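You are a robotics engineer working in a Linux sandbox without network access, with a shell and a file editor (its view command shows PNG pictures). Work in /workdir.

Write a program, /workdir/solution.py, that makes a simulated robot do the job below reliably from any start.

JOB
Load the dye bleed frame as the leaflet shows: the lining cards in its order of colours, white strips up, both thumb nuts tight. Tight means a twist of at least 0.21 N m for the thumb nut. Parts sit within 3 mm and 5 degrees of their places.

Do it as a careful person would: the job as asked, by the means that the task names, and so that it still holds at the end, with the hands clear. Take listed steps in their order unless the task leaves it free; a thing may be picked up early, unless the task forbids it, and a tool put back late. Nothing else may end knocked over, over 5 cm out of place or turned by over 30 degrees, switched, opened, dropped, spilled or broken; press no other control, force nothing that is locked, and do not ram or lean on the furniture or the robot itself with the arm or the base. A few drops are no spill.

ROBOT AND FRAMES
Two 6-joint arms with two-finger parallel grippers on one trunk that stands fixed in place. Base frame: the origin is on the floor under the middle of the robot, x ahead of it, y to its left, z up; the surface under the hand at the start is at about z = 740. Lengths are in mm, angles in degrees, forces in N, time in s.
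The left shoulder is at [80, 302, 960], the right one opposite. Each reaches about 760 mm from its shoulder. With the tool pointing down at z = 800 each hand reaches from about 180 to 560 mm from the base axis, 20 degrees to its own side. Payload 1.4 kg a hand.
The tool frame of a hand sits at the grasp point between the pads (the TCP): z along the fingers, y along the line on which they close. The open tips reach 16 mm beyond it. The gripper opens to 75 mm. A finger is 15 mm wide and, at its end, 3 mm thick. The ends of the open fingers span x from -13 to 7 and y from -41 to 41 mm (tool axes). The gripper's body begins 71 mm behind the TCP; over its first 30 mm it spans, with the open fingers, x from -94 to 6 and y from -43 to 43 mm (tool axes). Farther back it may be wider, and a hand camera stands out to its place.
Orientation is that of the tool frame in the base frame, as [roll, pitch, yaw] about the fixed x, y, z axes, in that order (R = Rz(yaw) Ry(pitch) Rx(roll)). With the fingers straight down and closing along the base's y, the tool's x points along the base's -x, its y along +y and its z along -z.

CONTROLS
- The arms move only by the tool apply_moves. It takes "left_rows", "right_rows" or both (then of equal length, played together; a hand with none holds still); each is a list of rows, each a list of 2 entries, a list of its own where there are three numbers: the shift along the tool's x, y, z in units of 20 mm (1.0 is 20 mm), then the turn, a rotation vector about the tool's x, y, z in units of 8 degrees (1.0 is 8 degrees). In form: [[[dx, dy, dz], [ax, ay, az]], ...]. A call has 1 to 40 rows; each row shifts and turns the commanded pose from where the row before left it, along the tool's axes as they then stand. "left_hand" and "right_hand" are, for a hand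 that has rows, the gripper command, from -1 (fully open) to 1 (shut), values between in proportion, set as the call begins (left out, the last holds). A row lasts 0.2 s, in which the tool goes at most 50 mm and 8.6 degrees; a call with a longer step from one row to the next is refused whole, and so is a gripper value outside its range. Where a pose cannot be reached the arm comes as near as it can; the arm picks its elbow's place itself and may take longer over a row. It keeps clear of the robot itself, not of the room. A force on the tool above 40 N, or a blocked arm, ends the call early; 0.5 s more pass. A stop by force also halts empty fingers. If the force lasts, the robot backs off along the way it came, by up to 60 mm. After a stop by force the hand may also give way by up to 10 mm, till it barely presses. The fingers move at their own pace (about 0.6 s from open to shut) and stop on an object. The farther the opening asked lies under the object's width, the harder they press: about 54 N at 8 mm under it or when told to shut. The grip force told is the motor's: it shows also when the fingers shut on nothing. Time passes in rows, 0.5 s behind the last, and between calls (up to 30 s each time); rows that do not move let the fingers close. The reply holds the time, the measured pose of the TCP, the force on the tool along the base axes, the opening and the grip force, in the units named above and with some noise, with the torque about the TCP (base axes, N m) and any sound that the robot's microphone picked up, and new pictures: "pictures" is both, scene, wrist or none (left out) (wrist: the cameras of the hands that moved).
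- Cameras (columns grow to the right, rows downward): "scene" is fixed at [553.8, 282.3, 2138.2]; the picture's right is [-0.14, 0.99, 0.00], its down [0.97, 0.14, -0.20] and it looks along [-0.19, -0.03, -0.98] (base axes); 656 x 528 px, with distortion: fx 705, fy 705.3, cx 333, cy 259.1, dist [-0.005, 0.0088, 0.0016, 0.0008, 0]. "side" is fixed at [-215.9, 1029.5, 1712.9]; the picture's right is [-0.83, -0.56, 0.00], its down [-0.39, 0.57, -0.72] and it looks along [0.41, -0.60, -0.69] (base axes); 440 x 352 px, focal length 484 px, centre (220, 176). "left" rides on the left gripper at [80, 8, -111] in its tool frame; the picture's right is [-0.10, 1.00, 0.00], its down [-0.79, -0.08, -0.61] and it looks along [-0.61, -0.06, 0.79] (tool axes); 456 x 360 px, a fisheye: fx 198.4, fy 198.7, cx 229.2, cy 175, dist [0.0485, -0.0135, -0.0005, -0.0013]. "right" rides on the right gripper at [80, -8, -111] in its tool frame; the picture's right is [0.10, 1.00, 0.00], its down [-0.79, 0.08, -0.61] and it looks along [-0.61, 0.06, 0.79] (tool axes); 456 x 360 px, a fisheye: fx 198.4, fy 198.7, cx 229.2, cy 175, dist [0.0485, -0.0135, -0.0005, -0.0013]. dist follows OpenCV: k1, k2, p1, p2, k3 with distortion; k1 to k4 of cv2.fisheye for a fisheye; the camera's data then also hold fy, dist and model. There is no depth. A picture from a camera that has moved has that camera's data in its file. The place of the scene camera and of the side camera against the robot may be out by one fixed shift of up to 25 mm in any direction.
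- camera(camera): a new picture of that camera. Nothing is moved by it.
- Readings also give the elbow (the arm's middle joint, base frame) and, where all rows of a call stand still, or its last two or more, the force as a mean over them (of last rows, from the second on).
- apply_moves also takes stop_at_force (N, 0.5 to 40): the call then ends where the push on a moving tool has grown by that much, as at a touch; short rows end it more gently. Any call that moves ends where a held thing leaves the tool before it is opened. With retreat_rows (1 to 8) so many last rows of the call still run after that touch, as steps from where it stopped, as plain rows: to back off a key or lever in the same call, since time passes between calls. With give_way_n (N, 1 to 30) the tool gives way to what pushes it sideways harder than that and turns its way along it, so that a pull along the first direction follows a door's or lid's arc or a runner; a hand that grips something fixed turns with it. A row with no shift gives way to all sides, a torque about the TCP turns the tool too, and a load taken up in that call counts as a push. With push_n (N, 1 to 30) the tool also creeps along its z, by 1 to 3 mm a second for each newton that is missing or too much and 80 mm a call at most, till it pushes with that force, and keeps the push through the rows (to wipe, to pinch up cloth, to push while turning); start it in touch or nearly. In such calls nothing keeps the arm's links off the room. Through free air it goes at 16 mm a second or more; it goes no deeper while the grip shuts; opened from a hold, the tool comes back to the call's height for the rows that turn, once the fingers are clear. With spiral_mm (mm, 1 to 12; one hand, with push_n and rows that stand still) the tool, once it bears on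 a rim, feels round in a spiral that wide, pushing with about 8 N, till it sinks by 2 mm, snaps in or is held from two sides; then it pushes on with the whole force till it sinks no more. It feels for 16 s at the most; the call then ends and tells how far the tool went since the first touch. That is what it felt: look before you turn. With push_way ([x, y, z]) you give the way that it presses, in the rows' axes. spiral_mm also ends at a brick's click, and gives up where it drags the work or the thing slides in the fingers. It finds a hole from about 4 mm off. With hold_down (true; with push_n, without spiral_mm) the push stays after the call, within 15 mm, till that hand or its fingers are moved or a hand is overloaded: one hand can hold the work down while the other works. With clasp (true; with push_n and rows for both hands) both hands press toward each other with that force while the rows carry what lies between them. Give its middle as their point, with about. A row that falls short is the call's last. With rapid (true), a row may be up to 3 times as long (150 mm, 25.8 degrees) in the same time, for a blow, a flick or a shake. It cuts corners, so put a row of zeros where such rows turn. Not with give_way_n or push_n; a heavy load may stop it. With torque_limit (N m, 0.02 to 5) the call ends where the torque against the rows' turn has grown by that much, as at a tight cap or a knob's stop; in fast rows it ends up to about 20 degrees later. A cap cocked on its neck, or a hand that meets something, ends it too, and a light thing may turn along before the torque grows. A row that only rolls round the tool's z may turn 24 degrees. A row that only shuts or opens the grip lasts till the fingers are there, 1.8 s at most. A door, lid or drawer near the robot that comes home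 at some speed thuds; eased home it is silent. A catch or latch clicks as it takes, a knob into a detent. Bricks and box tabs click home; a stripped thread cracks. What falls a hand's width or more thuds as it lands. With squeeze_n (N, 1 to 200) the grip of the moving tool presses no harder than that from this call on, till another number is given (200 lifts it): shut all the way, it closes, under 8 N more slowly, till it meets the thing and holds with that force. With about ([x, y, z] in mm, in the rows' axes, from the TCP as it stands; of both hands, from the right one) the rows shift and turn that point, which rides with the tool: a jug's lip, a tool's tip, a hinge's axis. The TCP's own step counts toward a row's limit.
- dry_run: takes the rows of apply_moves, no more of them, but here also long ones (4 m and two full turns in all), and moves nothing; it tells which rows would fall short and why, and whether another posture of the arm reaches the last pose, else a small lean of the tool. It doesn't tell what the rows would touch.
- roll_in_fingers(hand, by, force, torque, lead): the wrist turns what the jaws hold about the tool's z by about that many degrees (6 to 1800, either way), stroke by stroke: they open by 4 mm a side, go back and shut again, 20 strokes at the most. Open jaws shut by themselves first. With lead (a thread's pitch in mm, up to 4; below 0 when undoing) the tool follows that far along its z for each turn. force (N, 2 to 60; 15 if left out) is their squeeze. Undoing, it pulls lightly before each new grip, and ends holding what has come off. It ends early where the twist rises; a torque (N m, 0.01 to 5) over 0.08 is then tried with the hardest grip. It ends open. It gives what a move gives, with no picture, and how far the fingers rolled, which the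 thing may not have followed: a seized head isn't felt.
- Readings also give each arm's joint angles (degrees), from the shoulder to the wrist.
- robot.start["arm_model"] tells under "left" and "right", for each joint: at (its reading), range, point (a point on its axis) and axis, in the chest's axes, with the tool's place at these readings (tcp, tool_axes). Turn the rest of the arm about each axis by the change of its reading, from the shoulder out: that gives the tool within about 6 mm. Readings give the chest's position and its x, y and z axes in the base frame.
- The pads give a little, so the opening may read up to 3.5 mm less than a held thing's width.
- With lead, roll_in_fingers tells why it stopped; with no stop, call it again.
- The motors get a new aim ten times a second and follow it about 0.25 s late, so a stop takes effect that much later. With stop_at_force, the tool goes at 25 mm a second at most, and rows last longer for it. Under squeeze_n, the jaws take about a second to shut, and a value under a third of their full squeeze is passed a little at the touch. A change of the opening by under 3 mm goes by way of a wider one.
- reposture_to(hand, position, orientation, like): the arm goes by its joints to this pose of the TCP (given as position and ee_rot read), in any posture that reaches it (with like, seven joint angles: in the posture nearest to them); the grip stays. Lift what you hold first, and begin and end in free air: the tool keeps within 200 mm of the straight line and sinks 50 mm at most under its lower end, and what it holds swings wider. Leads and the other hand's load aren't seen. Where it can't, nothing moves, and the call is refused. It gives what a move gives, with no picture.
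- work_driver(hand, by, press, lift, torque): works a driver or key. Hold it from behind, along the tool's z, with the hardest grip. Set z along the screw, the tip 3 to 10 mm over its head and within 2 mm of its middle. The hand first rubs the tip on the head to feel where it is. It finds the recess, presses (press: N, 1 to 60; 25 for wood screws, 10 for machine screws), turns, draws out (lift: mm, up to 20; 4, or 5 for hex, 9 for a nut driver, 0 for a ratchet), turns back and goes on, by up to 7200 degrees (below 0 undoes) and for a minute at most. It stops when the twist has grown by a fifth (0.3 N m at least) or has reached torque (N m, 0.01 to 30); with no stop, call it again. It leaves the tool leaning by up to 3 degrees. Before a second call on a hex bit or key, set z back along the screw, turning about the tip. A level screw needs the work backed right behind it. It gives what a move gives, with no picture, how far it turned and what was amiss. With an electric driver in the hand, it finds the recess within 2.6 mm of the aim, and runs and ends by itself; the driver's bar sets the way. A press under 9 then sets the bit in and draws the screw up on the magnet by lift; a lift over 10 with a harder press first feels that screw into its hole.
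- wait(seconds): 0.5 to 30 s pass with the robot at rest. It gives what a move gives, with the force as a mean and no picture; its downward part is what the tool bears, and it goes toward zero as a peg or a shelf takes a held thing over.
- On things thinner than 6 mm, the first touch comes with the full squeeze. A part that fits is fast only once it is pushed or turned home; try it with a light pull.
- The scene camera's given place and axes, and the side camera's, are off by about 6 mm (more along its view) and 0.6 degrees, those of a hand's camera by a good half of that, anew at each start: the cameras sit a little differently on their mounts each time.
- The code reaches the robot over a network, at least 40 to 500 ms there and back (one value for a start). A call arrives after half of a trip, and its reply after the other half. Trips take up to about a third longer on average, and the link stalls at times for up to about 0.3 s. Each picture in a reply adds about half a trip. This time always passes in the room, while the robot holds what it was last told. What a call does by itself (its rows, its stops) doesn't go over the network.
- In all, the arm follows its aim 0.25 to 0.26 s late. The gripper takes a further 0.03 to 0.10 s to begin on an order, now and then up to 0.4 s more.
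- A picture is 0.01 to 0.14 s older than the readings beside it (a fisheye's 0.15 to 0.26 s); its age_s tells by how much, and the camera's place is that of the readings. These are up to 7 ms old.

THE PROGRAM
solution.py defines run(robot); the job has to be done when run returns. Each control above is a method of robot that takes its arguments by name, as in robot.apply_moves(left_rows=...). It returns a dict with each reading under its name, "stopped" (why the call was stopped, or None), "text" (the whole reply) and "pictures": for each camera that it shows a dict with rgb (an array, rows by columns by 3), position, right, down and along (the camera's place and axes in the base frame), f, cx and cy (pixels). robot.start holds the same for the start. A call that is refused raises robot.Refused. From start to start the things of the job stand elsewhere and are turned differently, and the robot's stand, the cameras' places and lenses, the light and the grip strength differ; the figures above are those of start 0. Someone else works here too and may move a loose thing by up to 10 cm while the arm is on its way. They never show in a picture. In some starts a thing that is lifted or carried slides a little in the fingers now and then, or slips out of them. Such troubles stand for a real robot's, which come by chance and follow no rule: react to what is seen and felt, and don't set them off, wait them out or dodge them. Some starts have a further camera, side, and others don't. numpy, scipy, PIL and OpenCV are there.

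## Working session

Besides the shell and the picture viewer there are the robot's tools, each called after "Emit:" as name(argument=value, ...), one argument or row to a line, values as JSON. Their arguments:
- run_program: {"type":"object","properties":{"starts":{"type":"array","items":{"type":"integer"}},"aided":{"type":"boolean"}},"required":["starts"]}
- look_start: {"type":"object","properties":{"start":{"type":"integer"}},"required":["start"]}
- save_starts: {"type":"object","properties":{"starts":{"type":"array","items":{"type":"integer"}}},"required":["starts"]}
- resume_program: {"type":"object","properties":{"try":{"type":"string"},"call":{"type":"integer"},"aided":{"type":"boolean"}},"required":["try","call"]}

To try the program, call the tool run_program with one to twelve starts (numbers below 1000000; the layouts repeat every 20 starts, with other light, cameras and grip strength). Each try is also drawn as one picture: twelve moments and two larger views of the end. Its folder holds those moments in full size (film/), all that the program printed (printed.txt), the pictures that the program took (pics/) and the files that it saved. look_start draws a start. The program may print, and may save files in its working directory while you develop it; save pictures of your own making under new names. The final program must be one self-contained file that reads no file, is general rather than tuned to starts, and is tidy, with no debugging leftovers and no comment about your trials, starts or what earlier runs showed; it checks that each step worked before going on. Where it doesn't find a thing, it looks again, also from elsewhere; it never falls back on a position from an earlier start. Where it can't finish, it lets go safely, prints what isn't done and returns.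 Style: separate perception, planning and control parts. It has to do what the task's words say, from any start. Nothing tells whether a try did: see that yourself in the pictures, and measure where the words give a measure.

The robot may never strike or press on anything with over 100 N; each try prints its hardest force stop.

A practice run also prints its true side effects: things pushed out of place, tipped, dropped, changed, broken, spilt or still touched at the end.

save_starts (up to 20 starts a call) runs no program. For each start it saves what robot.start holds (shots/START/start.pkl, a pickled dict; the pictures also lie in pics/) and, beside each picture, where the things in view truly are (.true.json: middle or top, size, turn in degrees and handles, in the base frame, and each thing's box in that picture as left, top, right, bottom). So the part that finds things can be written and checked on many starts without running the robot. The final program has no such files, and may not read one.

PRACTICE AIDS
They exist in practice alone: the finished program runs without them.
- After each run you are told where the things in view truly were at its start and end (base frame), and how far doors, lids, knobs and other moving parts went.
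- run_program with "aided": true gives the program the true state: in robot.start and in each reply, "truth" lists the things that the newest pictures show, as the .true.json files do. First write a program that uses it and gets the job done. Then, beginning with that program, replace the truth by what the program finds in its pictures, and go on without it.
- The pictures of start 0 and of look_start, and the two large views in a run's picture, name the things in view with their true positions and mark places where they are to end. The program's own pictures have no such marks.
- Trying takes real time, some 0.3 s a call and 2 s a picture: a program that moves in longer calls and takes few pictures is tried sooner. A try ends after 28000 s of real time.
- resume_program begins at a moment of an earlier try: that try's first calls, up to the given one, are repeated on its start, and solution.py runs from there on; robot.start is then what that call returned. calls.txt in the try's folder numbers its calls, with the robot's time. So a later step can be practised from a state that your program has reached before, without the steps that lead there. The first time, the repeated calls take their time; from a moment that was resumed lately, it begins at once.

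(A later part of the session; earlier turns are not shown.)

View /workdir/tmp/end_052.png

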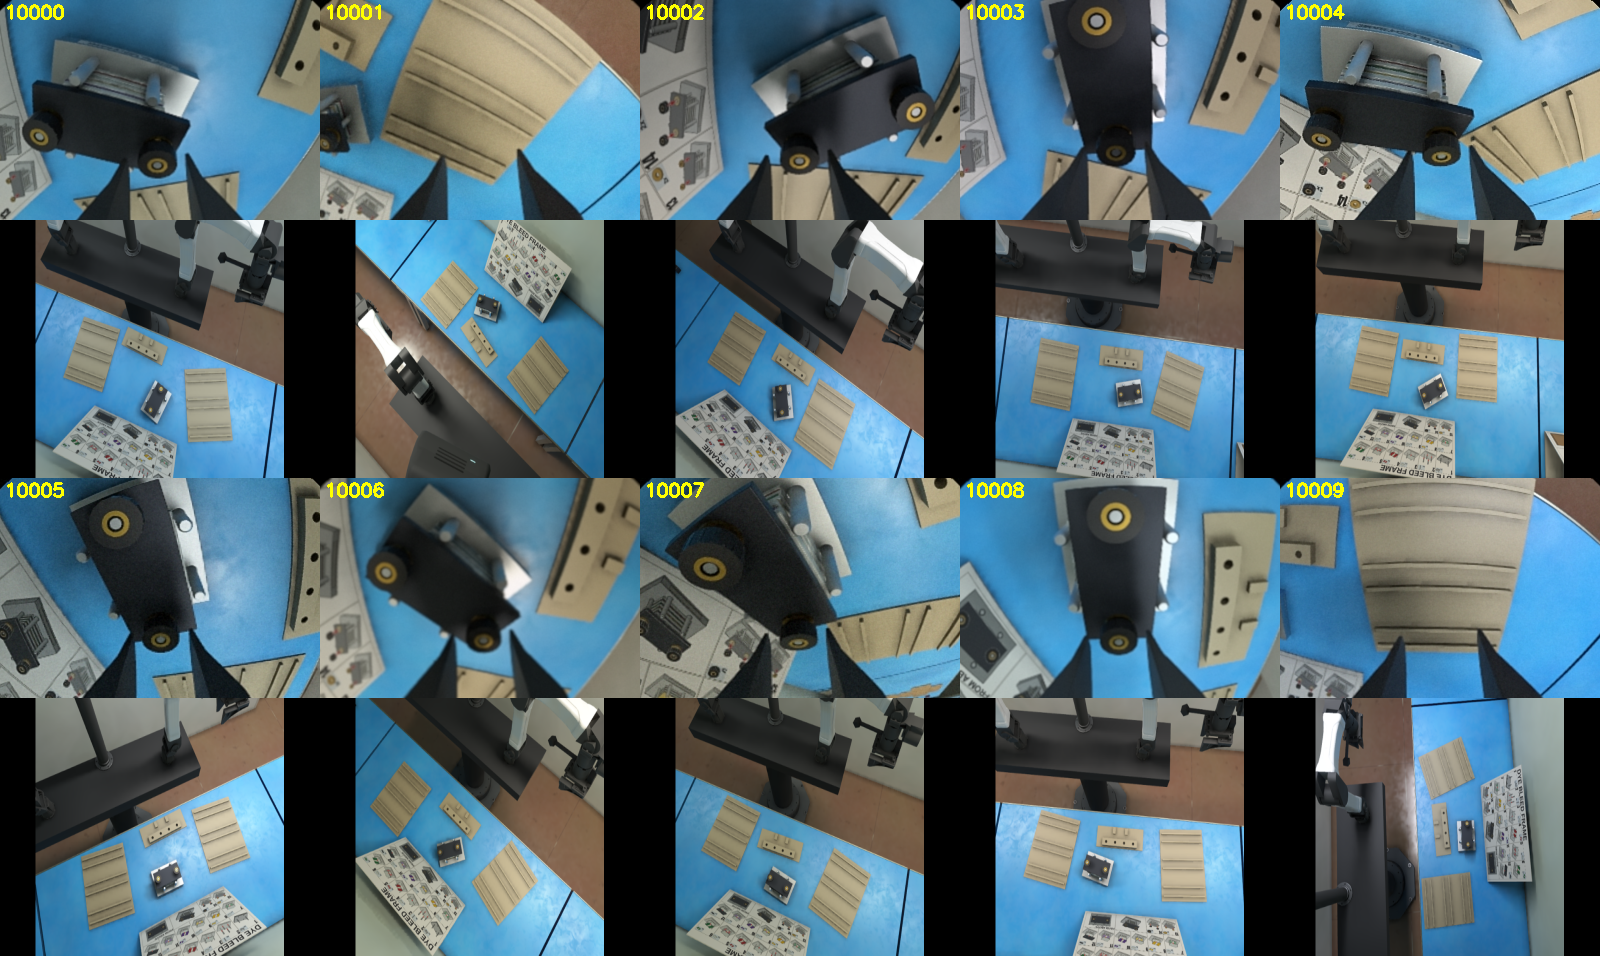

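View /workdir/tmp/slips_052.png

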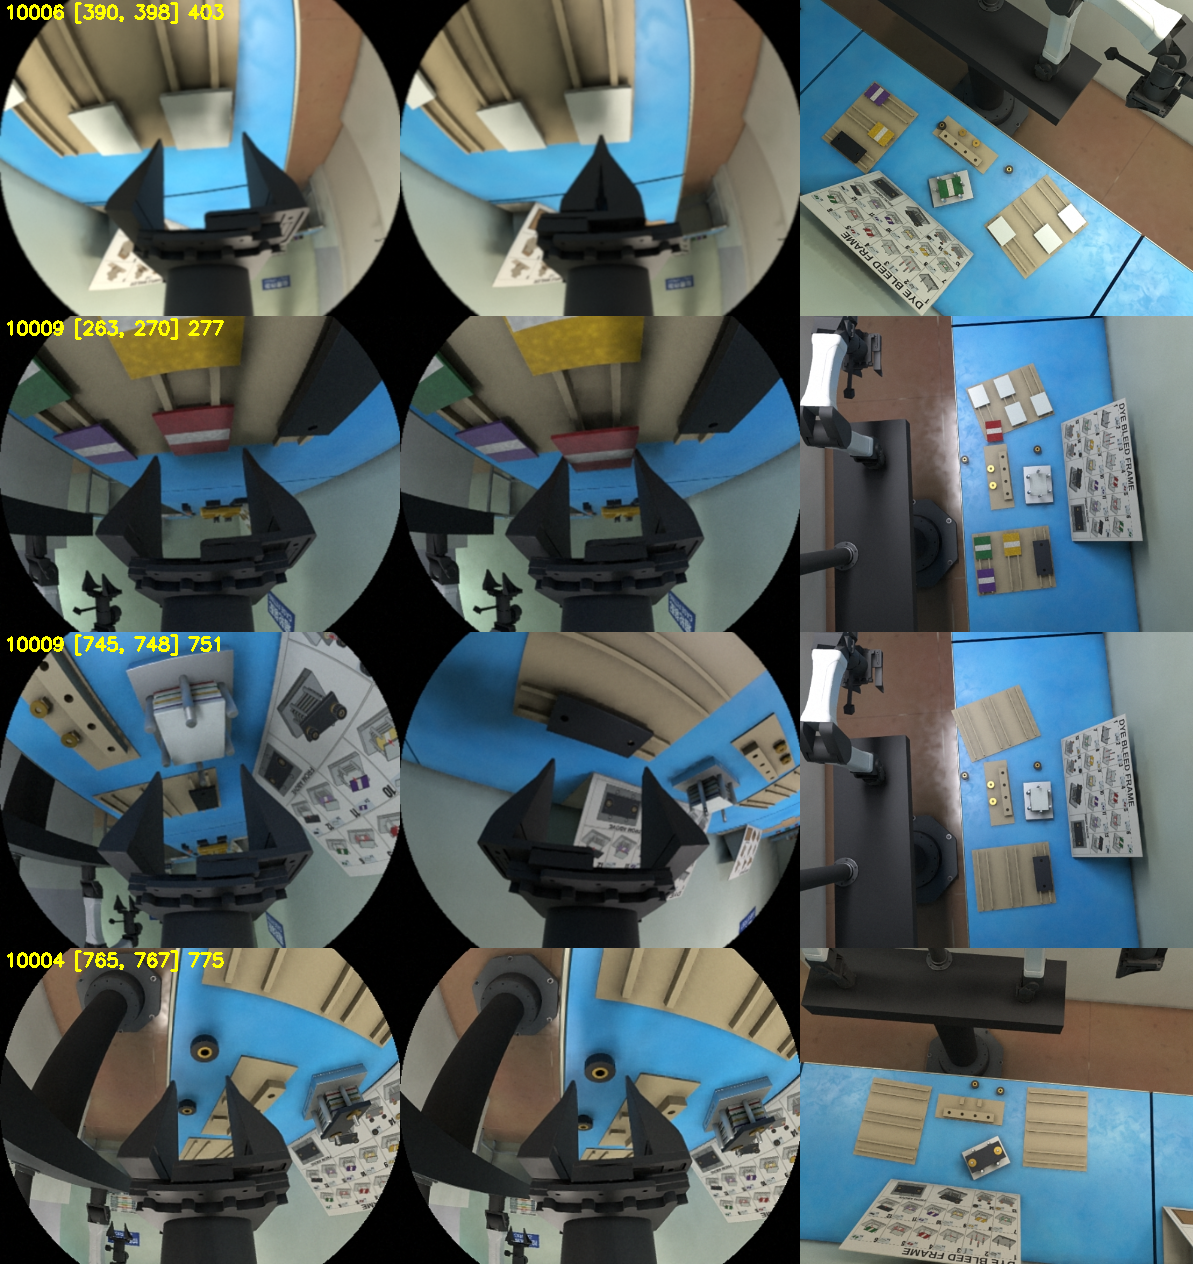

